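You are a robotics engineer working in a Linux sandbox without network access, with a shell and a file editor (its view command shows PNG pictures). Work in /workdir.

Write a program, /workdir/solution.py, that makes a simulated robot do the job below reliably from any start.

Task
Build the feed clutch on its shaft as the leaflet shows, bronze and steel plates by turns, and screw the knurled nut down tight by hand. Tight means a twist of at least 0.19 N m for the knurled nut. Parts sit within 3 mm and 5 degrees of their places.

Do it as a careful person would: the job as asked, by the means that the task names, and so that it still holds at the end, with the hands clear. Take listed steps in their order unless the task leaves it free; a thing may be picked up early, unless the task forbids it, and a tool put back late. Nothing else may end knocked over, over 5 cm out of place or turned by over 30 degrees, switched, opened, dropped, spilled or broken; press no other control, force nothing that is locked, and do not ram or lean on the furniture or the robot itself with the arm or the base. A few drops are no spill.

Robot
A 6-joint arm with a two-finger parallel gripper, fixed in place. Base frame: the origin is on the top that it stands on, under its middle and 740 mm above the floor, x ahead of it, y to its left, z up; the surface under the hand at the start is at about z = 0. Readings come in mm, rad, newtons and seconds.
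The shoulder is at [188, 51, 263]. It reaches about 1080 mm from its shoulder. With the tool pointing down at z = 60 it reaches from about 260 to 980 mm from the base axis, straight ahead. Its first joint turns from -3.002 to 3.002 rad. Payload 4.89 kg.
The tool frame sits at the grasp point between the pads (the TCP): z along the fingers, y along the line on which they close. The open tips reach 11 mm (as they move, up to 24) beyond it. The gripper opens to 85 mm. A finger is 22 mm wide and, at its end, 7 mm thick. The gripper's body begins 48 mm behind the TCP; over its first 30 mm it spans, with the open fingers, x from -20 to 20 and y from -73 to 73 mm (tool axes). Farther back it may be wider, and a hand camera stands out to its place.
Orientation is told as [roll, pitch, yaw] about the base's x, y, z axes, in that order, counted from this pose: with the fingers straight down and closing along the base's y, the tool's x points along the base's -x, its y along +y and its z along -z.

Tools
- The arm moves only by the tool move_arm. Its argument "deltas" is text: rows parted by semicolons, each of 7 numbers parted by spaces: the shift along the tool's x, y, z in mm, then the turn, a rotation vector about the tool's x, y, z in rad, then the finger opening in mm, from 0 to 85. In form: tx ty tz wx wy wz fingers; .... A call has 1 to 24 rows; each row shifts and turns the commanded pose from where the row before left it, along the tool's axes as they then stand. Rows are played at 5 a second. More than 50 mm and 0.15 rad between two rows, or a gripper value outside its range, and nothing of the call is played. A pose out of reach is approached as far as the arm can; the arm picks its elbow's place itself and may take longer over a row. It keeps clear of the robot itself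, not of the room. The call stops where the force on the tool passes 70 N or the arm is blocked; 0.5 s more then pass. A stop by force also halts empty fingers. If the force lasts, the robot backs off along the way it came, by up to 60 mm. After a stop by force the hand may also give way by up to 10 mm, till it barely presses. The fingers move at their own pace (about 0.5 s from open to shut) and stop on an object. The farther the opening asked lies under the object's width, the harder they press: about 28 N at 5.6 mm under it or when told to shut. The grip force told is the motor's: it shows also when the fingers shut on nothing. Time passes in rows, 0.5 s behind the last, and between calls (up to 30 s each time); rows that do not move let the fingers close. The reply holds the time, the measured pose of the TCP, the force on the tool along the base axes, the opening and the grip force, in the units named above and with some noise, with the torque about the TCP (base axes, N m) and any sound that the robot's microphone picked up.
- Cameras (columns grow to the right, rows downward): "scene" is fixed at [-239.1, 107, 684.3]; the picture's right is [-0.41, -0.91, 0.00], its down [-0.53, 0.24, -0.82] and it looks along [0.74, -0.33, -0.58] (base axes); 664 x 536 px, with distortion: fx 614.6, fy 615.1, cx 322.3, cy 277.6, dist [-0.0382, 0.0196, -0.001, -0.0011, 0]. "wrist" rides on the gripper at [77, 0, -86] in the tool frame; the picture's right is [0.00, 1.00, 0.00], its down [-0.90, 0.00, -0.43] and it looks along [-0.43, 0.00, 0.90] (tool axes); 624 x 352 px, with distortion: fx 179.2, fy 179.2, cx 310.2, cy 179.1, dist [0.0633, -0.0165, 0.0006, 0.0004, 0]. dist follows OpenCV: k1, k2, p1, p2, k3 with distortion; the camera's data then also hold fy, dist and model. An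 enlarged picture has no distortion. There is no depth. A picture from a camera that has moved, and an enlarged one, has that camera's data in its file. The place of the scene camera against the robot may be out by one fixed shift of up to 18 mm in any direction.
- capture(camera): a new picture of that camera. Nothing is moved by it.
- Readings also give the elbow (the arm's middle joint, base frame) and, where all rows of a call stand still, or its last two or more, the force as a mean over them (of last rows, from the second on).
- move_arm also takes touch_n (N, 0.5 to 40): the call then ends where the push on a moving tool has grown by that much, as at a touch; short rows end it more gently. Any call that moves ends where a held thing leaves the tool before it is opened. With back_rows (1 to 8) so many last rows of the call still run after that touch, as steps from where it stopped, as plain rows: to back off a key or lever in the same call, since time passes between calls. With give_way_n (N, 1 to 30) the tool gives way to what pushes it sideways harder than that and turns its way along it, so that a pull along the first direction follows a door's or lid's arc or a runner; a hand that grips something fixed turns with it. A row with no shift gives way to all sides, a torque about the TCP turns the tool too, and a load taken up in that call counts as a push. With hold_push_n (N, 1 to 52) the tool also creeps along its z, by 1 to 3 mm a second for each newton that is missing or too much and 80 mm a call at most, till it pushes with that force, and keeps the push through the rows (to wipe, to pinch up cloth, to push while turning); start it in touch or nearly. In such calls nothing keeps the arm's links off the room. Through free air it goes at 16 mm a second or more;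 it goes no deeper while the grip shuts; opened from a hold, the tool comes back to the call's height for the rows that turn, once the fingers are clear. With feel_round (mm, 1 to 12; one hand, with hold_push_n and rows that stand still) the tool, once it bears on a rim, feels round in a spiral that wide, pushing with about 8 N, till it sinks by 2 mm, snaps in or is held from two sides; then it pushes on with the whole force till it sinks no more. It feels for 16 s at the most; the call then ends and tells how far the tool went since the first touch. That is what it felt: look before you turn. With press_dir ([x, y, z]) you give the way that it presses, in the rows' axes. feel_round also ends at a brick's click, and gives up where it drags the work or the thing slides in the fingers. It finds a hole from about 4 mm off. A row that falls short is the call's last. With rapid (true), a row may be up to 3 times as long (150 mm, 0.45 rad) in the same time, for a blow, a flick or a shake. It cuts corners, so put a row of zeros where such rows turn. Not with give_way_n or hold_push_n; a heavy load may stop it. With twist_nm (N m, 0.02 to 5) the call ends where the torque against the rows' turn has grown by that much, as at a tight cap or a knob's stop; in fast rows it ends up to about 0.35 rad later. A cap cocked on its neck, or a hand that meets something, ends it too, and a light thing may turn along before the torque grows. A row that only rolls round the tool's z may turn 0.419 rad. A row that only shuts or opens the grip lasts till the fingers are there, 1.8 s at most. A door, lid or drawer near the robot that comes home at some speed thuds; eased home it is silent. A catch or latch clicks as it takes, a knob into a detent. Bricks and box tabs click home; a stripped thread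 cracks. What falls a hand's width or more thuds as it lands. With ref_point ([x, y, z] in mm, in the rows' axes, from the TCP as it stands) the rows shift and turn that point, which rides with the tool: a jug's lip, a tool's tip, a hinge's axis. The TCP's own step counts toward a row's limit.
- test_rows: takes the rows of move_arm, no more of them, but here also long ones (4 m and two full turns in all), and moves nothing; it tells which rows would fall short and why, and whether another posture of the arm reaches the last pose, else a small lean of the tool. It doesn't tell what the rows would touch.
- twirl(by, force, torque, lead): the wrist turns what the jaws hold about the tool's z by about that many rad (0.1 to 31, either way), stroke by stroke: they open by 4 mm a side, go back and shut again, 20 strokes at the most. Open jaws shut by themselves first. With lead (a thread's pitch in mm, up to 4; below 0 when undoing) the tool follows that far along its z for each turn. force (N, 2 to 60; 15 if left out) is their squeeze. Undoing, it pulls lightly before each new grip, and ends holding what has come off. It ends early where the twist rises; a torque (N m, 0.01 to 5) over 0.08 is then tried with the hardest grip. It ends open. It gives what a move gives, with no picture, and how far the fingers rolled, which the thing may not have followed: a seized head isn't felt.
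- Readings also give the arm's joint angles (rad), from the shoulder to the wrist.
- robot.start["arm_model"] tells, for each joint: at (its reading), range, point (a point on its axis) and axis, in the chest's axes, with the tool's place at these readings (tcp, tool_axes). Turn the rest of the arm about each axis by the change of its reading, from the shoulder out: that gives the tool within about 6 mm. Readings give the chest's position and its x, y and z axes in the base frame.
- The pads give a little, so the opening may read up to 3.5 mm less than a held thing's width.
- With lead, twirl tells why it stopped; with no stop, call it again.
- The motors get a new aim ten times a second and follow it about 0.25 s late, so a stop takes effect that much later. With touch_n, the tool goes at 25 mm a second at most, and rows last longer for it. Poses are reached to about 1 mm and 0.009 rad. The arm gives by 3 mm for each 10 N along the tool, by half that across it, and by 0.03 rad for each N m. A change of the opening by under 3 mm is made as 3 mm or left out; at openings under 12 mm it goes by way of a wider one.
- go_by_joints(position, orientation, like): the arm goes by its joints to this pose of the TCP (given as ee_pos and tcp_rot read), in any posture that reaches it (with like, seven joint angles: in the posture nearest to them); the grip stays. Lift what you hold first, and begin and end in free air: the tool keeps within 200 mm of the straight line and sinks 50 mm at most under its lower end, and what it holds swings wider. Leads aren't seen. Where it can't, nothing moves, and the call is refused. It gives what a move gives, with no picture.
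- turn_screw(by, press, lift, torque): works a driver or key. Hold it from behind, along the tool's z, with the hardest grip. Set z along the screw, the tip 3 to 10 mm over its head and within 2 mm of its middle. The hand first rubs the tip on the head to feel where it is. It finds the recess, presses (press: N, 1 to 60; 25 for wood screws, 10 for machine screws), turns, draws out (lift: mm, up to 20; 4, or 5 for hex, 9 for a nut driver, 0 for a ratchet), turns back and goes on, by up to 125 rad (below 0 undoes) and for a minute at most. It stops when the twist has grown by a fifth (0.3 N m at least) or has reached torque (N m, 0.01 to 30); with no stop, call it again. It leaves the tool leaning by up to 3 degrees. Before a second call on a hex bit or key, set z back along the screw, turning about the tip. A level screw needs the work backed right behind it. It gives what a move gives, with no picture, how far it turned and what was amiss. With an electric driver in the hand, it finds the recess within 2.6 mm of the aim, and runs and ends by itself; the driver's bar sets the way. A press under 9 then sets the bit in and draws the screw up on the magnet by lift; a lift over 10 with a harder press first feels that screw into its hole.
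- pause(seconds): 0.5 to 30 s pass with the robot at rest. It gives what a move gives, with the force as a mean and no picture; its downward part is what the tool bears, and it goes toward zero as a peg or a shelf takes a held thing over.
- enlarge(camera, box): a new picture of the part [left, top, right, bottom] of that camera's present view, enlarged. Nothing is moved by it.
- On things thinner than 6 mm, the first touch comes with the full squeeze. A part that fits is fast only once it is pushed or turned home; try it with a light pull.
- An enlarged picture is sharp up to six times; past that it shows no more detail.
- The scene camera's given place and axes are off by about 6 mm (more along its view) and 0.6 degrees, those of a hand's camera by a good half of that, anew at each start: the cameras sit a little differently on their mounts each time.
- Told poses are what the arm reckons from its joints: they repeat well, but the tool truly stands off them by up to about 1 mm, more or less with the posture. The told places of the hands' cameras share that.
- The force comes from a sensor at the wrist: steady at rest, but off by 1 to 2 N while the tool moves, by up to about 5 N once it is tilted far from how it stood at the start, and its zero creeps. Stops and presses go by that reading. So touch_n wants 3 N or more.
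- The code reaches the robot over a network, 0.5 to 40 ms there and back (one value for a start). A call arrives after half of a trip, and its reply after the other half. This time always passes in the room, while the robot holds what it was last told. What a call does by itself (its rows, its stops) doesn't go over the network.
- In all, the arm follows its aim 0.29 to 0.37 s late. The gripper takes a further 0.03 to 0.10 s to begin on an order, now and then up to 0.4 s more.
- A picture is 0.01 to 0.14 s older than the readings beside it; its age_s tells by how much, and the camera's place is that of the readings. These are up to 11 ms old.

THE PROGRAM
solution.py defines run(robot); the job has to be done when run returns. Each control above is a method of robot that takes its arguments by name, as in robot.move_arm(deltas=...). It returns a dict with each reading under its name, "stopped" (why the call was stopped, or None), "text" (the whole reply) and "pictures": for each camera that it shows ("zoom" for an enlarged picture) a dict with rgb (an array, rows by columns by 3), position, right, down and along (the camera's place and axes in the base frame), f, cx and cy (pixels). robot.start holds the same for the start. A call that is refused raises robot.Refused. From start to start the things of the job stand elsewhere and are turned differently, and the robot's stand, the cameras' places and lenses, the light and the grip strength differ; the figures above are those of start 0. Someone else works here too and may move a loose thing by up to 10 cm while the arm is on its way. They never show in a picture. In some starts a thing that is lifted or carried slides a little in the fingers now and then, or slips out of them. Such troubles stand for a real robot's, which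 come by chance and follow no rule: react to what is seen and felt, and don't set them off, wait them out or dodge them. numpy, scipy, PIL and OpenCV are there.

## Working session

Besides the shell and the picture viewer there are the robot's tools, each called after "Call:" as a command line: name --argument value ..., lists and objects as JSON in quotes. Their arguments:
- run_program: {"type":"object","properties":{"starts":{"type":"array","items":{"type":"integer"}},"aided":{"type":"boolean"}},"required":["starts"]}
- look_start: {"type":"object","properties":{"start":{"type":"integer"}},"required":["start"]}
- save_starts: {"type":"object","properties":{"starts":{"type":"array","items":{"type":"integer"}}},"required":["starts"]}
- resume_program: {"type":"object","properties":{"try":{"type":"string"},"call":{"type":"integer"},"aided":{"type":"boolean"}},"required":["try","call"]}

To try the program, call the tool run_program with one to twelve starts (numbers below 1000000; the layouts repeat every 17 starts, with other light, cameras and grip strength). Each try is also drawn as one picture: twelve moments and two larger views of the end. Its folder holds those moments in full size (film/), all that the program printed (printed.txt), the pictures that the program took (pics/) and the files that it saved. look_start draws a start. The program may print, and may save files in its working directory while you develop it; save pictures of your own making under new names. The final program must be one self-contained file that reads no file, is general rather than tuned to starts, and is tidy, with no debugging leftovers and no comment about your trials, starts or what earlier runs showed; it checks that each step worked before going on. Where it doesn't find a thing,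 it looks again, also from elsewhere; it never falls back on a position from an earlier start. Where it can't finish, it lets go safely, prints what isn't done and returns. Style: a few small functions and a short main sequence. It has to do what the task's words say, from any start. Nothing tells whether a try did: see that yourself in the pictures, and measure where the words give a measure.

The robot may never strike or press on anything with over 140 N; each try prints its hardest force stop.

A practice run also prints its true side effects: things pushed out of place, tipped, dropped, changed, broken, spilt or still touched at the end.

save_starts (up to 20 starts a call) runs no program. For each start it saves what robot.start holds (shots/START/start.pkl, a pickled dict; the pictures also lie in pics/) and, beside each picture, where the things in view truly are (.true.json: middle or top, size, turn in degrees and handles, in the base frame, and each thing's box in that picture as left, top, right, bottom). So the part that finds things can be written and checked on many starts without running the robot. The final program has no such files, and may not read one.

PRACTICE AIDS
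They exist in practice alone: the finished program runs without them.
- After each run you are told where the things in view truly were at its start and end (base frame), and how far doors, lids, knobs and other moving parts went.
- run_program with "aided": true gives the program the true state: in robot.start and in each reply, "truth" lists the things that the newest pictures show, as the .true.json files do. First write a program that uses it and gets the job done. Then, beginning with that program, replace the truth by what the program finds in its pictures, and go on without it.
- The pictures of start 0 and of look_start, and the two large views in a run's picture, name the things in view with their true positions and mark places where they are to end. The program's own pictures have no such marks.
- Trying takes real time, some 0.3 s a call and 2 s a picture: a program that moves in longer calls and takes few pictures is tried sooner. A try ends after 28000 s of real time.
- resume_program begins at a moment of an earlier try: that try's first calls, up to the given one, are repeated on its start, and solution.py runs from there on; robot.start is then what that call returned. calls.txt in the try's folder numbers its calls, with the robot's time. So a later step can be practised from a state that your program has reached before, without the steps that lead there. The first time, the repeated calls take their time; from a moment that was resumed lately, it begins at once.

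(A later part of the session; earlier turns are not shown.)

Call:
run_program --starts '[300,301,302,303,304,305,306,307,308,309,310,311]'

```text
start 300: the program ran to its end; ended at 811 s after 441 calls; force stops 0; side effects: none; picture: runs/067_start300/film.png
truly, at the start (base frame, mm): thrust ring middle [896.0, -266.0, 26.0], turned -161.0 degrees; clutch drum middle [681.0, -315.0, 38.0], turned 167.0 degrees; splined hub middle [963.0, -320.0, 21.0], turned -120.0 degrees; lugged bronze plate middle [836.0, -96.0, 26.0], turned -177.0 degrees; splined steel plate middle [377.0, -220.0, 26.0], turned -163.0 degrees; lugged bronze plate middle [749.0, -127.0, 26.0], turned -169.0 degrees; splined steel plate middle [285.0, -220.0, 26.0], turned -129.0 degrees; lugged bronze plate middle [663.0, -157.0, 26.0], turned -161.0 degrees; splined steel plate middle [193.0, -220.0, 26.0], turned -95.0 degrees; lugged bronze plate middle [866.0, -181.0, 26.0], turned -153.0 degrees; splined steel plate middle [377.0, -310.0, 26.0], turned -61.0 degrees; lugged bronze plate middle [779.0, -211.0, 26.0], turned -145.0 degrees; pressure plate middle [285.0, -310.0, 21.0], turned 180.0 degrees; clutch spring middle [259.0, -146.0, 12.0], turned -60.0 degrees; spring collar middle [377.0, -400.0, 27.0], turned 180.0 degrees; knurled nut middle [267.0, -459.0, 7.0], turned 167.0 degrees
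truly, at the end (base frame, mm): clutch drum middle [520.0, -275.0, 62.0], turned 178.0 degrees; lugged bronze plate middle [520.0, -276.0, 73.0], turned 179.0 degrees; lugged bronze plate middle [520.0, -276.0, 79.0], turned 179.0 degrees; lugged bronze plate middle [520.0, -275.0, 54.0], turned 179.0 degrees; splined steel plate middle [520.0, -275.0, 76.0], turned -60.0 degrees; lugged bronze plate middle [520.0, -275.0, 66.0], turned -92.0 degrees; lugged bronze plate middle [520.0, -276.0, 60.0], turned 176.0 degrees; pressure plate middle [520.0, -275.0, 87.0], turned -120.0 degrees; clutch spring middle [520.0, -276.0, 105.0], turned -30.0 degrees; spring collar middle [521.0, -275.0, 119.0], turned -159.0 degrees; knurled nut middle [520.0, -275.0, 130.0], turned -149.0 degrees; leaflet middle [527.0, -580.0, 133.0], turned 180.0 degrees; parts board middle [285.0, -305.0, 14.0], turned -180.0 degrees; parts board middle [778.0, -207.0, 14.0], turned -161.0 degrees
Setback: the bronze plate slipped out of the fingers.
The clutch is built and its nut is tight.

start 301: the program ran to its end; ended at 777 s after 428 calls; force stops 0; side effects: none; picture: runs/067_start301/film.png
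truly, at the start (base frame, mm): thrust ring middle [955.0, -352.0, 26.0], turned -175.0 degrees; clutch drum middle [613.0, -187.0, 24.0], turned -38.0 degrees; splined hub middle [619.0, -352.0, 21.0], turned -108.0 degrees; lugged bronze plate middle [939.0, -173.0, 26.0], turned 169.0 degrees; splined steel plate middle [387.0, -196.0, 26.0], turned -169.0 degrees; lugged bronze plate middle [848.0, -181.0, 26.0], turned 177.0 degrees; splined steel plate middle [296.0, -186.0, 26.0], turned -135.0 degrees; lugged bronze plate middle [756.0, -190.0, 26.0], turned -175.0 degrees; splined steel plate middle [204.0, -176.0, 26.0], turned -101.0 degrees; lugged bronze plate middle [947.0, -263.0, 26.0], turned -167.0 degrees; splined steel plate middle [378.0, -285.0, 26.0], turned -67.0 degrees; lugged bronze plate middle [856.0, -271.0, 26.0], turned -159.0 degrees; pressure plate middle [208.0, -329.0, 21.0], turned 90.0 degrees; clutch spring middle [208.0, -407.0, 18.0], turned -92.0 degrees; spring collar middle [368.0, -375.0, 27.0], turned 174.0 degrees; knurled nut middle [307.0, -410.0, 18.0], turned 173.0 degrees
truly, at the end (base frame, mm): clutch drum middle [570.0, -275.0, 62.0], turned -89.0 degrees; lugged bronze plate middle [570.0, -276.0, 79.0], turned -180.0 degrees; lugged bronze plate middle [570.0, -275.0, 67.0], turned 179.0 degrees; lugged bronze plate middle [570.0, -275.0, 54.0], turned 180.0 degrees; splined steel plate middle [570.0, -275.0, 76.0], turned -123.0 degrees; lugged bronze plate middle [570.0, -274.0, 73.0], turned -180.0 degrees; lugged bronze plate middle [570.0, -276.0, 60.0], turned 179.0 degrees; pressure plate middle [570.0, -275.0, 88.0], turned 178.0 degrees; clutch spring middle [570.0, -275.0, 106.0], turned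 -42.0 degrees; spring collar middle [570.0, -275.0, 120.0], turned -160.0 degrees; knurled nut middle [570.0, -275.0, 130.0], turned -169.0 degrees; leaflet middle [502.0, -547.0, 133.0], turned -177.0 degrees; parts board middle [287.0, -270.0, 14.0], turned 174.0 degrees; parts board middle [855.0, -266.0, 14.0], turned -175.0 degrees
Setback: the bronze plate slipped out of the fingers.
The clutch is built and its nut is tight.

start 302: the program ran to its end; ended at 724 s after 394 calls; force stops 0; side effects: none; picture: runs/067_start302/film.png
truly, at the start (base frame, mm): thrust ring middle [848.0, -412.0, 26.0], turned 178.0 degrees; clutch drum middle [738.0, -127.0, 24.0], turned 154.0 degrees; splined hub middle [505.0, -365.0, 21.0], turned -134.0 degrees; lugged bronze plate middle [854.0, -232.0, 26.0], turned 162.0 degrees; splined steel plate middle [352.0, -227.0, 26.0], turned -169.0 degrees; lugged bronze plate middle [763.0, -229.0, 26.0], turned 170.0 degrees; splined steel plate middle [261.0, -217.0, 26.0], turned -135.0 degrees; lugged bronze plate middle [671.0, -225.0, 26.0], turned 178.0 degrees; splined steel plate middle [169.0, -208.0, 26.0], turned -101.0 degrees; lugged bronze plate middle [851.0, -322.0, 26.0], turned -174.0 degrees; splined steel plate middle [343.0, -316.0, 26.0], turned -67.0 degrees; lugged bronze plate middle [759.0, -319.0, 26.0], turned -166.0 degrees; pressure plate middle [251.0, -307.0, 21.0], turned 174.0 degrees; clutch spring middle [448.0, -271.0, 18.0], turned 48.0 degrees; spring collar middle [334.0, -406.0, 27.0], turned 174.0 degrees; knurled nut middle [262.0, -380.0, 21.0], turned -177.0 degrees
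truly, at the end (base frame, mm): clutch drum middle [520.0, -275.0, 62.0], turned 91.0 degrees; lugged bronze plate middle [520.0, -275.0, 79.0], turned -179.0 degrees; lugged bronze plate middle [520.0, -275.0, 66.0], turned -179.0 degrees; lugged bronze plate middle [520.0, -275.0, 54.0], turned 178.0 degrees; lugged bronze plate middle [520.0, -274.0, 73.0], turned 180.0 degrees; lugged bronze plate middle [520.0, -275.0, 60.0], turned 178.0 degrees; pressure plate middle [520.0, -275.0, 87.0], turned -122.0 degrees; clutch spring middle [519.0, -274.0, 105.0], turned -15.0 degrees; spring collar middle [520.0, -274.0, 119.0], turned -151.0 degrees; knurled nut middle [520.0, -275.0, 130.0], turned -149.0 degrees; leaflet middle [520.0, -564.0, 133.0], turned 180.0 degrees; parts board middle [759.0, -314.0, 14.0], turned 178.0 degrees; parts board middle [252.0, -302.0, 14.0], turned 174.0 degrees
The clutch is built and its nut is tight.

start 303: the program ran to its end; ended at 764 s after 434 calls; force stops 0; side effects: none; picture: runs/067_start303/film.png
truly, at the start (base frame, mm): thrust ring middle [771.0, -418.0, 26.0], turned 179.0 degrees; clutch drum middle [891.0, -246.0, 24.0], turned -118.0 degrees; splined hub middle [846.0, -426.0, 21.0], turned -147.0 degrees; lugged bronze plate middle [774.0, -238.0, 26.0], turned 163.0 degrees; splined steel plate middle [297.0, -257.0, 26.0], turned -159.0 degrees; lugged bronze plate middle [682.0, -237.0, 26.0], turned 171.0 degrees; splined steel plate middle [206.0, -263.0, 26.0], turned -125.0 degrees; lugged bronze plate middle [590.0, -235.0, 26.0], turned 179.0 degrees; splined steel plate middle [114.0, -270.0, 26.0], turned -91.0 degrees; lugged bronze plate middle [773.0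, -328.0, 26.0], turned -173.0 degrees; splined steel plate middle [304.0, -346.0, 26.0], turned -57.0 degrees; lugged bronze plate middle [681.0, -327.0, 26.0], turned -165.0 degrees; pressure plate middle [192.0, -358.0, 21.0], turned 48.0 degrees; clutch spring middle [399.0, -366.0, 18.0], turned 1.0 degrees; spring collar middle [310.0, -436.0, 27.0], turned -176.0 degrees; parts board middle [212.0, -348.0, 14.0], turned -176.0 degrees
truly, at the end (base frame, mm): clutch drum middle [470.0, -325.0, 62.0], turned -90.0 degrees; lugged bronze plate middle [470.0, -325.0, 79.0], turned 89.0 degrees; lugged bronze plate middle [470.0, -325.0, 66.0], turned 178.0 degrees; lugged bronze plate middle [470.0, -325.0, 54.0], turned 178.0 degrees; lugged bronze plate middle [470.0, -325.0, 73.0], turned 180.0 degrees; lugged bronze plate middle [470.0, -324.0, 60.0], turned 177.0 degrees; pressure plate middle [470.0, -325.0, 87.0], turned 116.0 degrees; clutch spring middle [470.0, -324.0, 105.0], turned 41.0 degrees; spring collar middle [470.0, -326.0, 119.0], turned -147.0 degrees; knurled nut middle [470.0, -325.0, 130.0], turned 112.0 degrees; leaflet middle [428.0, -609.0, 133.0], turned -178.0 degrees; parts board middle [681.0, -322.0, 14.0], turned 179.0 degrees; parts board middle [212.0, -348.0, 14.0], turned -176.0 degrees
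Setback: the clutch drum has moved.
Setback: the steel plate slipped out of the fingers.
Setback: the steel plate slipped out of the fingers.
The clutch is built and its nut is tight.

start 304: the program ran to its end; ended at 752 s after 431 calls; force stops 0; side effects: none; picture: runs/067_start304/film.png
truly, at the start (base frame, mm): thrust ring middle [116.0, 545.0, 26.0], turned -45.0 degrees; clutch drum middle [325.0, 274.0, 24.0], turned 112.0 degrees; splined hub middle [-72.0, 317.0, 21.0], turned 31.0 degrees; lugged bronze plate middle [-12.0, 418.0, 26.0], turned -61.0 degrees; splined steel plate middle [319.0, -52.0, 26.0], turned -3.0 degrees; lugged bronze plate middle [53.0, 353.0, 26.0], turned -53.0 degrees; splined steel plate middle [405.0, -83.0, 26.0], turned 31.0 degrees; lugged bronze plate middle [118.0, 288.0, 26.0], turned -45.0 degrees; splined steel plate middle [492.0, -115.0, 26.0], turned 65.0 degrees; lugged bronze plate middle [52.0, 481.0, 26.0], turned -37.0 degrees; splined steel plate middle [350.0, 33.0, 26.0], turned 99.0 degrees; lugged bronze plate middle [117.0, 416.0, 26.0], turned -29.0 degrees; pressure plate middle [436.0, 1.0, 21.0], turned -20.0 degrees; clutch spring middle [240.0, 141.0, 18.0], turned 4.0 degrees; spring collar middle [381.0, 117.0, 27.0], turned -20.0 degrees; knurled nut middle [496.0, 53.0, 21.0], turned -103.0 degrees
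truly, at the end (base frame, mm): clutch drum middle [251.0, 209.0, 62.0], turned 134.0 degrees; lugged bronze plate middle [251.0, 209.0, 73.0], turned -138.0 degrees; lugged bronze plate middle [252.0, 209.0, 60.0], turned -138.0 degrees; lugged bronze plate middle [251.0, 209.0, 54.0], turned -49.0 degrees; lugged bronze plate middle [251.0, 209.0, 79.0], turned -47.0 degrees; lugged bronze plate middle [251.0, 208.0, 66.0], turned -47.0 degrees; pressure plate middle [251.0, 209.0, 87.0], turned 9.0 degrees; clutch spring middle [250.0, 208.0, 105.0], turned 126.0 degrees; spring collar middle [251.0, 209.0, 119.0], turned -1.0 degrees; knurled nut middle [251.0, 209.0, 130.0], turned -75.0 degrees; leaflet middle [460.0, 419.0, 133.0], turned -46.0 degrees; parts board middle [114.0, 413.0, 14.0], turned -45.0 degrees; parts board middle [434.0, -3.0, 14.0], turned -20.0 degrees
Setback: the splined hub slipped out of the fingers.
Setback: the arm did not get to its next pose (out of reach).
The clutch is built and its nut is tight.

start 305: the program ran to its end; ended at 730 s after 406 calls; force stops 0; side effects: none; picture: runs/067_start305/film.png
truly, at the start (base frame, mm): thrust ring middle [902.0, -395.0, 26.0], turned 174.0 degrees; clutch drum middle [602.0, -407.0, 24.0], turned 9.0 degrees; splined hub middle [837.0, -537.0, 21.0], turned -123.0 degrees; lugged bronze plate middle [919.0, -215.0, 26.0], turned 158.0 degrees; splined steel plate middle [439.0, -233.0, 26.0], turned -161.0 degrees; lugged bronze plate middle [828.0, -207.0, 26.0], turned 166.0 degrees; splined steel plate middle [348.0, -237.0, 26.0], turned -127.0 degrees; lugged bronze plate middle [736.0, -198.0, 26.0], turned 174.0 degrees; splined steel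 plate middle [256.0, -240.0, 26.0], turned -93.0 degrees; lugged bronze plate middle [911.0, -305.0, 26.0], turned -178.0 degrees; splined steel plate middle [443.0, -323.0, 26.0], turned -59.0 degrees; lugged bronze plate middle [819.0, -296.0, 26.0], turned -170.0 degrees; pressure plate middle [282.0, -353.0, 21.0], turned -22.0 degrees; clutch spring middle [265.0, -515.0, 12.0], turned 97.0 degrees; spring collar middle [446.0, -413.0, 27.0], turned -178.0 degrees; knurled nut middle [362.0, -437.0, 21.0], turned -36.0 degrees
truly, at the end (base frame, mm): clutch drum middle [570.0, -325.0, 62.0], turned 1.0 degrees; lugged bronze plate middle [570.0, -325.0, 79.0], turned 90.0 degrees; lugged bronze plate middle [570.0, -326.0, 66.0], turned 179.0 degrees; lugged bronze plate middle [570.0, -325.0, 54.0], turned -180.0 degrees; lugged bronze plate middle [570.0, -326.0, 73.0], turned -180.0 degrees; lugged bronze plate middle [570.0, -325.0, 60.0], turned -178.0 degrees; pressure plate middle [570.0, -325.0, 87.0], turned 61.0 degrees; clutch spring middle [570.0, -324.0, 105.0], turned 142.0 degrees; spring collar middle [570.0, -325.0, 119.0], turned -157.0 degrees; knurled nut middle [570.0, -325.0, 130.0], turned -5.0 degrees; leaflet middle [562.0, -611.0, 133.0], turned -174.0 degrees; parts board middle [351.0, -322.0, 14.0], turned -178.0 degrees; parts board middle [820.0, -291.0, 14.0], turned 174.0 degrees
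The clutch is built and its nut is tight.

start 306: the program ran to its end; ended at 760 s after 413 calls; force stops 0; side effects: none; picture: runs/067_start306/film.png
truly, at the start (base frame, mm): thrust ring middle [864.0, -394.0, 26.0], turned 175.0 degrees; clutch drum middle [945.0, -409.0, 24.0], turned -70.0 degrees; splined hub middle [637.0, -376.0, 35.0], turned -137.0 degrees; lugged bronze plate middle [879.0, -214.0, 26.0], turned 159.0 degrees; splined steel plate middle [399.0, -184.0, 26.0], turned -158.0 degrees; lugged bronze plate middle [787.0, -207.0, 26.0], turned 167.0 degrees; splined steel plate middle [307.0, -192.0, 26.0], turned -124.0 degrees; lugged bronze plate middle [696.0, -199.0, 26.0], turned 175.0 degrees; splined steel plate middle [216.0, -201.0, 26.0], turned -90.0 degrees; lugged bronze plate middle [872.0, -304.0, 26.0], turned -177.0 degrees; splined steel plate middle [407.0, -274.0, 26.0], turned -56.0 degrees; lugged bronze plate middle [780.0, -296.0, 26.0], turned -169.0 degrees; pressure plate middle [274.0, -360.0, 21.0], turned -145.0 degrees; clutch spring middle [111.0, -335.0, 12.0], turned -101.0 degrees; spring collar middle [415.0, -363.0, 27.0], turned -175.0 degrees; knurled nut middle [299.0, -420.0, 15.0], turned 82.0 degrees
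truly, at the end (base frame, mm): clutch drum middle [520.0, -275.0, 62.0], turned -87.0 degrees; lugged bronze plate middle [519.0, -275.0, 79.0], turned -176.0 degrees; lugged bronze plate middle [520.0, -275.0, 66.0], turned -175.0 degrees; lugged bronze plate middle [520.0, -275.0, 54.0], turned -86.0 degrees; lugged bronze plate middle [520.0, -275.0, 73.0], turned -176.0 degrees; lugged bronze plate middle [520.0, -274.0, 60.0], turned -175.0 degrees; pressure plate middle [520.0, -275.0, 88.0], turned -113.0 degrees; clutch spring middle [520.0, -275.0, 106.0], turned -90.0 degrees; spring collar middle [520.0, -275.0, 120.0], turned -155.0 degrees; knurled nut middle [520.0, -275.0, 130.0], turned 125.0 degrees; parts board middle [315.0, -277.0, 14.0], turned -175.0 degrees; leaflet middle [448.0, -563.0, 133.0], turned -179.0 degrees; parts board middle [780.0, -291.0, 14.0], turned 175.0 degrees
Setback: the bronze plate slipped out of the fingers.
The clutch is built and its nut is tight.

start 307: the program ran to its end; ended at 777 s after 423 calls; force stops 0; side effects: none; picture: runs/067_start307/film.png
truly, at the start (base frame, mm): thrust ring middle [863.0, -459.0, 26.0], turned 172.0 degrees; clutch drum middle [699.0, -448.0, 38.0], turned -30.0 degrees; splined hub middle [989.0, -435.0, 21.0], turned -84.0 degrees; lugged bronze plate middle [888.0, -281.0, 26.0], turned 156.0 degrees; splined steel plate middle [391.0, -152.0, 26.0], turned -166.0 degrees; lugged bronze plate middle [797.0, -268.0, 26.0], turned 164.0 degrees; splined steel plate middle [299.0, -148.0, 26.0], turned -132.0 degrees; lugged bronze plate middle [706.0, -255.0, 26.0], turned 172.0 degrees; splined steel plate middle [207.0, -143.0, 26.0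], turned -98.0 degrees; lugged bronze plate middle [875.0, -370.0, 26.0], turned 180.0 degrees; splined steel plate middle [387.0, -242.0, 26.0], turned -64.0 degrees; lugged bronze plate middle [784.0, -357.0, 26.0], turned -172.0 degrees; pressure plate middle [298.0, -291.0, 21.0], turned -52.0 degrees; clutch spring middle [178.0, -314.0, 26.0], turned -116.0 degrees; spring collar middle [382.0, -332.0, 27.0], turned 177.0 degrees; knurled nut middle [271.0, -376.0, 14.0], turned -99.0 degrees
truly, at the end (base frame, mm): clutch drum middle [570.0, -325.0, 62.0], turned -1.0 degrees; lugged bronze plate middle [570.0, -324.0, 79.0], turned 178.0 degrees; lugged bronze plate middle [570.0, -325.0, 66.0], turned 177.0 degrees; lugged bronze plate middle [570.0, -324.0, 54.0], turned 177.0 degrees; lugged bronze plate middle [570.0, -325.0, 73.0], turned 178.0 degrees; lugged bronze plate middle [569.0, -325.0, 60.0], turned 178.0 degrees; pressure plate middle [570.0, -325.0, 88.0], turned -3.0 degrees; clutch spring middle [569.0, -324.0, 106.0], turned -67.0 degrees; spring collar middle [570.0, -325.0, 120.0], turned -164.0 degrees; knurled nut middle [570.0, -325.0, 130.0], turned -50.0 degrees; parts board middle [785.0, -352.0, 14.0], turned 172.0 degrees; leaflet middle [586.0, -628.0, 133.0], turned -179.0 degrees; parts board middle [295.0, -232.0, 14.0], turned 177.0 degrees
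The clutch is built and its nut is tight.

start 308: the program ran to its end; ended at 906 s after 550 calls; force stops 0; side effects: none; picture: runs/067_start308/film.png
truly, at the start (base frame, mm): thrust ring middle [939.0, -321.0, 26.0], turned -159.0 degrees; clutch drum middle [948.0, -397.0, 24.0], turned 99.0 degrees; splined hub middle [706.0, -353.0, 35.0], turned 66.0 degrees; lugged bronze plate middle [875.0, -153.0, 26.0], turned -175.0 degrees; splined steel plate middle [444.0, -150.0, 26.0], turned -161.0 degrees; lugged bronze plate middle [789.0, -186.0, 26.0], turned -167.0 degrees; splined steel plate middle [352.0, -154.0, 26.0], turned -127.0 degrees; lugged bronze plate middle [703.0, -218.0, 26.0], turned -159.0 degrees; splined steel plate middle [261.0, -158.0, 26.0], turned -93.0 degrees; lugged bronze plate middle [907.0, -237.0, 26.0], turned -151.0 degrees; splined steel plate middle [448.0, -240.0, 26.0], turned -59.0 degrees; lugged bronze plate middle [821.0, -270.0, 26.0], turned -143.0 degrees; pressure plate middle [333.0, -243.0, 21.0], turned -47.0 degrees; clutch spring middle [235.0, -320.0, 26.0], turned 93.0 degrees; spring collar middle [452.0, -330.0, 27.0], turned -178.0 degrees; knurled nut middle [306.0, -528.0, 7.0], turned 126.0 degrees
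truly, at the end (base frame, mm): clutch drum middle [570.0, -325.0, 62.0], turned 91.0 degrees; lugged bronze plate middle [570.0, -326.0, 79.0], turned -180.0 degrees; lugged bronze plate middle [570.0, -326.0, 66.0], turned 180.0 degrees; lugged bronze plate middle [570.0, -325.0, 54.0], turned -180.0 degrees; lugged bronze plate middle [569.0, -325.0, 73.0], turned -180.0 degrees; lugged bronze plate middle [570.0, -325.0, 60.0], turned 180.0 degrees; pressure plate middle [570.0, -325.0, 88.0], turned -4.0 degrees; clutch spring middle [569.0, -324.0, 106.0], turned 89.0 degrees; spring collar middle [570.0, -326.0, 120.0], turned -159.0 degrees; knurled nut middle [570.0, -325.0, 130.0], turned 150.0 degrees; leaflet middle [626.0, -571.0, 133.0], turned 180.0 degrees; parts board middle [356.0, -239.0, 14.0], turned -178.0 degrees; parts board middle [819.0, -265.0, 14.0], turned -159.0 degrees
Setback: the splined hub has moved.
Setback: the steel plate slipped out of the fingers.
Setback: the steel plate slipped out of the fingers.
Setback: the clutch spring slipped out of the fingers.
The clutch is built and its nut is tight.

start 309: the program ran to its end; ended at 1004 s after 604 calls; force stops 0; side effects: none; picture: runs/067_start309/film.png
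truly, at the start (base frame, mm): thrust ring middle [952.0, -342.0, 26.0], turned -164.0 degrees; clutch drum middle [716.0, -358.0, 38.0], turned 22.0 degrees; splined hub middle [863.0, -525.0, 21.0], turned 64.0 degrees; lugged bronze plate middle [901.0, -170.0, 26.0], turned -180.0 degrees; splined steel plate middle [474.0, -199.0, 26.0], turned 178.0 degrees; lugged bronze plate middle [813.0, -195.0, 26.0], turned -172.0 degrees; splined steel plate middle [387.0, -168.0, 26.0], turned -148.0 degrees; lugged bronze plate middle [725.0, -221.0, 26.0], turned -164.0 degrees; splined steel plate middle [300.0, -138.0, 26.0], turned -114.0 degrees; lugged bronze plate middle [926.0, -256.0, 26.0], turned -156.0 degrees; splined steel plate middle [444.0, -284.0, 26.0], turned -80.0 degrees; lugged bronze plate middle [838.0, -282.0, 26.0], turned -148.0 degrees; pressure plate middle [314.0, -248.0, 21.0], turned 80.0 degrees; clutch spring middle [271.0, -319.0, 26.0], turned -127.0 degrees; spring collar middle [415.0, -369.0, 27.0], turned 161.0 degrees; knurled nut middle [359.0, -368.0, 21.0], turned -6.0 degrees
truly, at the end (base frame, mm): clutch drum middle [570.0, -325.0, 62.0], turned 0.0 degrees; lugged bronze plate middle [570.0, -326.0, 73.0], turned -180.0 degrees; lugged bronze plate middle [570.0, -324.0, 66.0], turned 179.0 degrees; lugged bronze plate middle [569.0, -326.0, 54.0], turned -178.0 degrees; splined steel plate middle [570.0, -325.0, 76.0], turned -120.0 degrees; lugged bronze plate middle [570.0, -326.0, 79.0], turned -180.0 degrees; lugged bronze plate middle [570.0, -326.0, 60.0], turned 180.0 degrees; pressure plate middle [570.0, -325.0, 88.0], turned 120.0 degrees; clutch spring middle [569.0, -324.0, 106.0], turned -90.0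 degrees; spring collar middle [570.0, -325.0, 120.0], turned -120.0 degrees; knurled nut middle [570.0, -325.0, 130.0], turned 5.0 degrees; leaflet middle [535.0, -588.0, 133.0], turned -170.0 degrees; parts board middle [359.0, -249.0, 14.0], turned 161.0 degrees; parts board middle [837.0, -277.0, 14.0], turned -164.0 degrees
Setback: the splined hub slipped out of the fingers.
Setback: the splined hub is no longer where it was seen.
Setback: the bronze plate slipped out of the fingers.
Setback: the spring collar slipped out of the fingers.
Setback: the knurled nut slipped out of the fingers.
Setback: the knurled nut slipped out of the fingers.
The clutch is built and its nut is tight.

start 310: the program ran to its end; ended at 765 s after 429 calls; force stops 0; side effects: none; picture: runs/067_start310/film.png
truly, at the start (base frame, mm): thrust ring middle [877.0, -358.0, 26.0], turned -177.0 degrees; clutch drum middle [884.0, -484.0, 24.0], turned 125.0 degrees; splined hub middle [557.0, -389.0, 21.0], turned 165.0 degrees; lugged bronze plate middle [867.0, -178.0, 26.0], turned 167.0 degrees; splined steel plate middle [396.0, -182.0, 26.0], turned 180.0 degrees; lugged bronze plate middle [775.0, -183.0, 26.0], turned 175.0 degrees; splined steel plate middle [308.0, -155.0, 26.0], turned -146.0 degrees; lugged bronze plate middle [684.0, -188.0, 26.0], turned -177.0 degrees; splined steel plate middle [220.0, -128.0, 26.0], turned -112.0 degrees; lugged bronze plate middle [872.0, -268.0, 26.0], turned -169.0 degrees; splined steel plate middle [369.0, -268.0, 26.0], turned -78.0 degrees; lugged bronze plate middle [780.0, -273.0, 26.0], turned -161.0 degrees; pressure plate middle [209.0, -266.0, 21.0], turned 69.0 degrees; clutch spring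 middle [120.0, -227.0, 12.0], turned 95.0 degrees; spring collar middle [343.0, -354.0, 27.0], turned 163.0 degrees; knurled nut middle [238.0, -475.0, 7.0], turned -165.0 degrees
truly, at the end (base frame, mm): clutch drum middle [520.0, -275.0, 62.0], turned 94.0 degrees; lugged bronze plate middle [521.0, -275.0, 79.0], turned 94.0 degrees; lugged bronze plate middle [520.0, -275.0, 66.0], turned -178.0 degrees; lugged bronze plate middle [520.0, -275.0, 54.0], turned -179.0 degrees; splined steel plate middle [520.0, -275.0, 76.0], turned -61.0 degrees; lugged bronze plate middle [519.0, -275.0, 73.0], turned -178.0 degrees; lugged bronze plate middle [520.0, -275.0, 60.0], turned -179.0 degrees; pressure plate middle [520.0, -275.0, 88.0], turned 118.0 degrees; clutch spring middle [519.0, -274.0, 106.0], turned 138.0 degrees; spring collar middle [520.0, -275.0, 120.0], turned -174.0 degrees; knurled nut middle [520.0, -275.0, 130.0], turned -118.0 degrees; leaflet middle [531.0, -555.0, 133.0], turned -179.0 degrees; parts board middle [283.0, -236.0, 14.0], turned 163.0 degrees; parts board middle [780.0, -268.0, 14.0], turned -177.0 degrees
The clutch is built and its nut is tight.

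start 311: the program ran to its end; ended at 781 s after 432 calls; force stops 0; side effects: none; picture: runs/067_start311/film.png
truly, at the start (base frame, mm): thrust ring middle [862.0, -325.0, 26.0], turned -157.0 degrees; clutch drum middle [658.0, -313.0, 38.0], turned -157.0 degrees; splined hub middle [594.0, -379.0, 21.0], turned -15.0 degrees; lugged bronze plate middle [792.0, -159.0, 26.0], turned -173.0 degrees; splined steel plate middle [307.0, -274.0, 26.0], turned -160.0 degrees; lugged bronze plate middle [707.0, -195.0, 26.0], turned -165.0 degrees; splined steel plate middle [216.0, -279.0, 26.0], turned -126.0 degrees; lugged bronze plate middle [623.0, -230.0, 26.0], turned -157.0 degrees; splined steel plate middle [124.0, -283.0, 26.0], turned -92.0 degrees; lugged bronze plate middle [827.0, -242.0, 26.0], turned -149.0 degrees; splined steel plate middle [312.0, -364.0, 26.0], turned -58.0 degrees; lugged bronze plate middle [742.0, -278.0, 26.0], turned -141.0 degrees; pressure plate middle [175.0, -372.0, 21.0], turned -133.0 degrees; clutch spring middle [230.0, -188.0, 12.0], turned -31.0 degrees; spring collar middle [317.0, -454.0, 27.0], turned -177.0 degrees; knurled nut middle [210.0, -487.0, 21.0], turned -167.0 degrees
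truly, at the end (base frame, mm): clutch drum middle [470.0, -325.0, 62.0], turned -178.0 degrees; lugged bronze plate middle [470.0, -326.0, 73.0], turned -179.0 degrees; lugged bronze plate middle [470.0, -325.0, 60.0], turned -179.0 degrees; lugged bronze plate middle [470.0, -325.0, 54.0], turned -180.0 degrees; lugged bronze plate middle [470.0, -325.0, 79.0], turned -180.0 degrees; lugged bronze plate middle [470.0, -325.0, 66.0], turned -180.0 degrees; pressure plate middle [470.0, -325.0, 87.0], turned -58.0 degrees; clutch spring middle [469.0, -325.0, 105.0], turned -16.0 degrees; spring collar middle [469.0, -325.0, 119.0], turned -159.0 degrees; knurled nut middle [470.0, -325.0, 130.0], turned -136.0 degrees; leaflet middle [470.0, -614.0, 133.0], turned 180.0 degrees; parts board middle [220.0, -364.0, 14.0], turned -177.0 degrees; parts board middle [740.0, -273.0, 14.0], turned -157.0 degrees
Setback: the clutch drum has moved.
The clutch is built and its nut is tight.
```

```bash
cd /workdir; md5sum solution.py my/final_v3.py; cat runs/067_start304/printed.txt; ls runs/067_start304 | head; sed -n 95,135p runs/067_start304/calls.txt | tr '\n' ';' | cut -c1-1200
```

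```text
9cd01b16ede9e3f4bd01f2bd636760c3  solution.py
9cd01b16ede9e3f4bd01f2bd636760c3  my/final_v3.py
Setback: the splined hub slipped out of the fingers.
Setback: the arm did not get to its next pose (out of reach).
The clutch is built and its nut is tight.
calls.txt
film
film.png
pics
printed.txt
solution.py
95 93.3 s move_arm;96 93.4 s enlarge;97 95.1 s move_arm;98 95.1 s enlarge;99 98.2 s move_arm;100 100.0 s move_arm;101 101.5 s move_arm;102 103.1 s move_arm;103 106.2 s move_arm;104 106.2 s enlarge;105 107.3 s move_arm;106 108.1 s move_arm;107 108.9 s move_arm;108 114.3 s move_arm;109 116.3 s move_arm;110 117.3 s move_arm;111 118.3 s move_arm;112 119.2 s move_arm;113 119.3 s enlarge;114 123.9 s move_arm;115 123.9 s enlarge;116 125.5 s move_arm;117 125.5 s enlarge;118 128.2 s move_arm;119 129.9 s move_arm;120 131.5 s move_arm;121 133.1 s move_arm;122 137.6 s move_arm;123 139.1 s pause;124 139.9 s move_arm;125 140.7 s move_arm;126 140.7 s enlarge;127 140.7 s enlarge;128 141.0 s enlarge;129 144.9 s move_arm;130 144.9 s enlarge;131 148.7 s move_arm;132 148.7 s enlarge;133 158.1 s move_arm;134 159.9 s move_arm;135 160.9 s move_arm;
```

View /workdir/runs/067_start304/film.png

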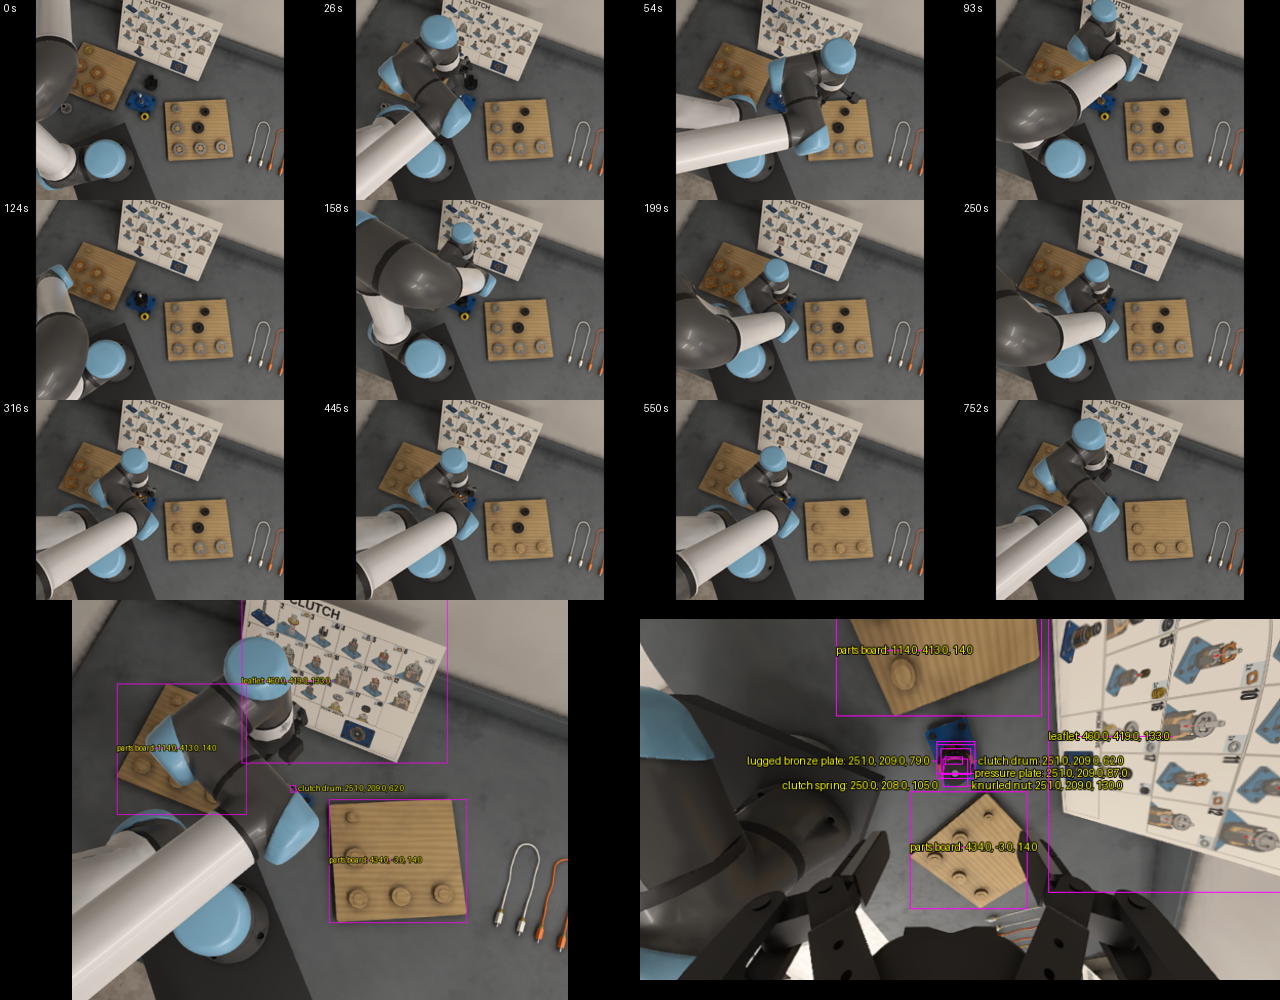

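View /workdir/runs/067_start309/film.png

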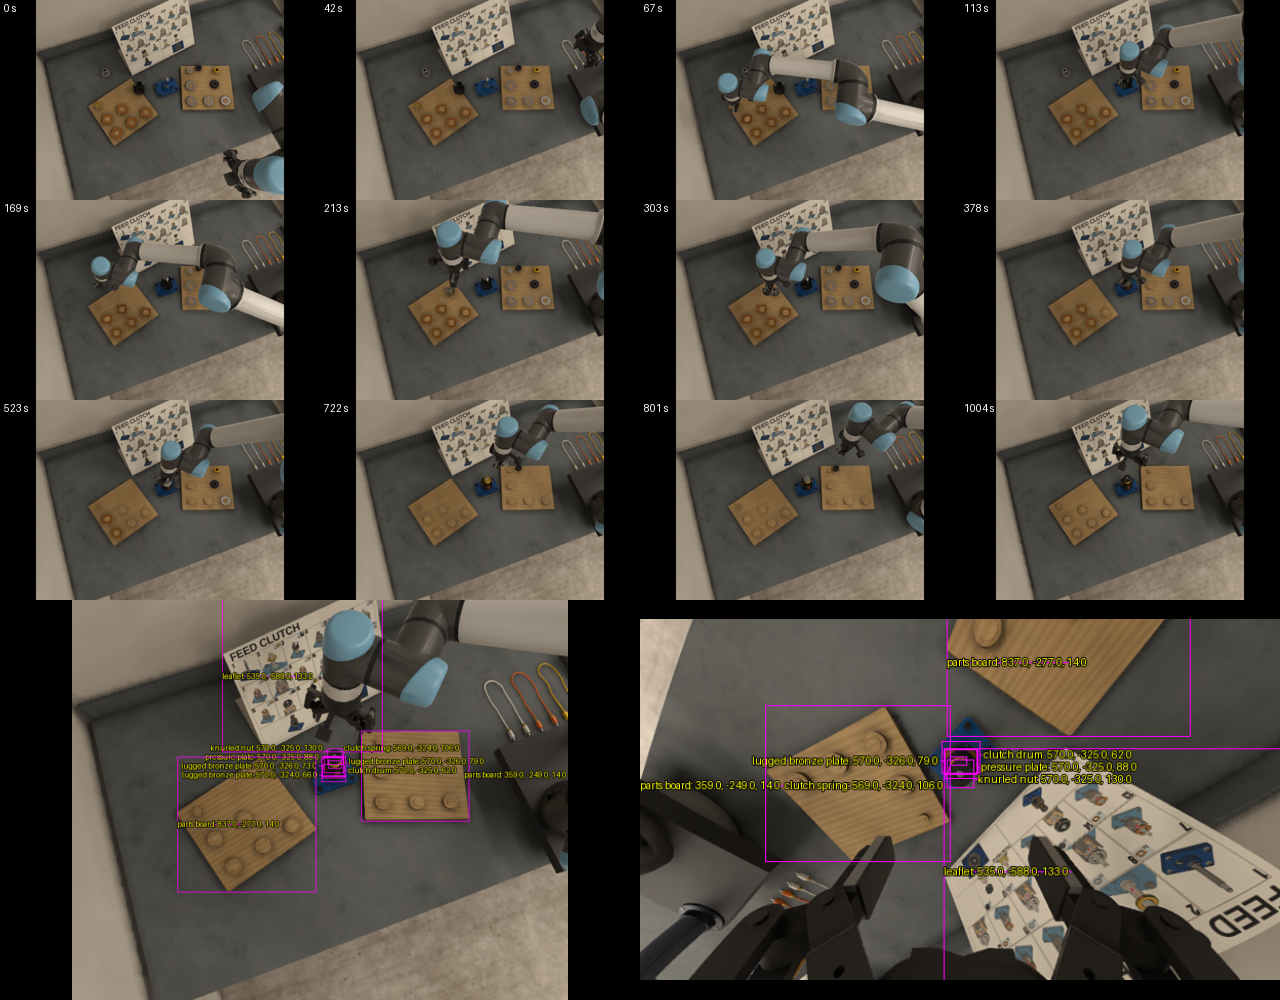

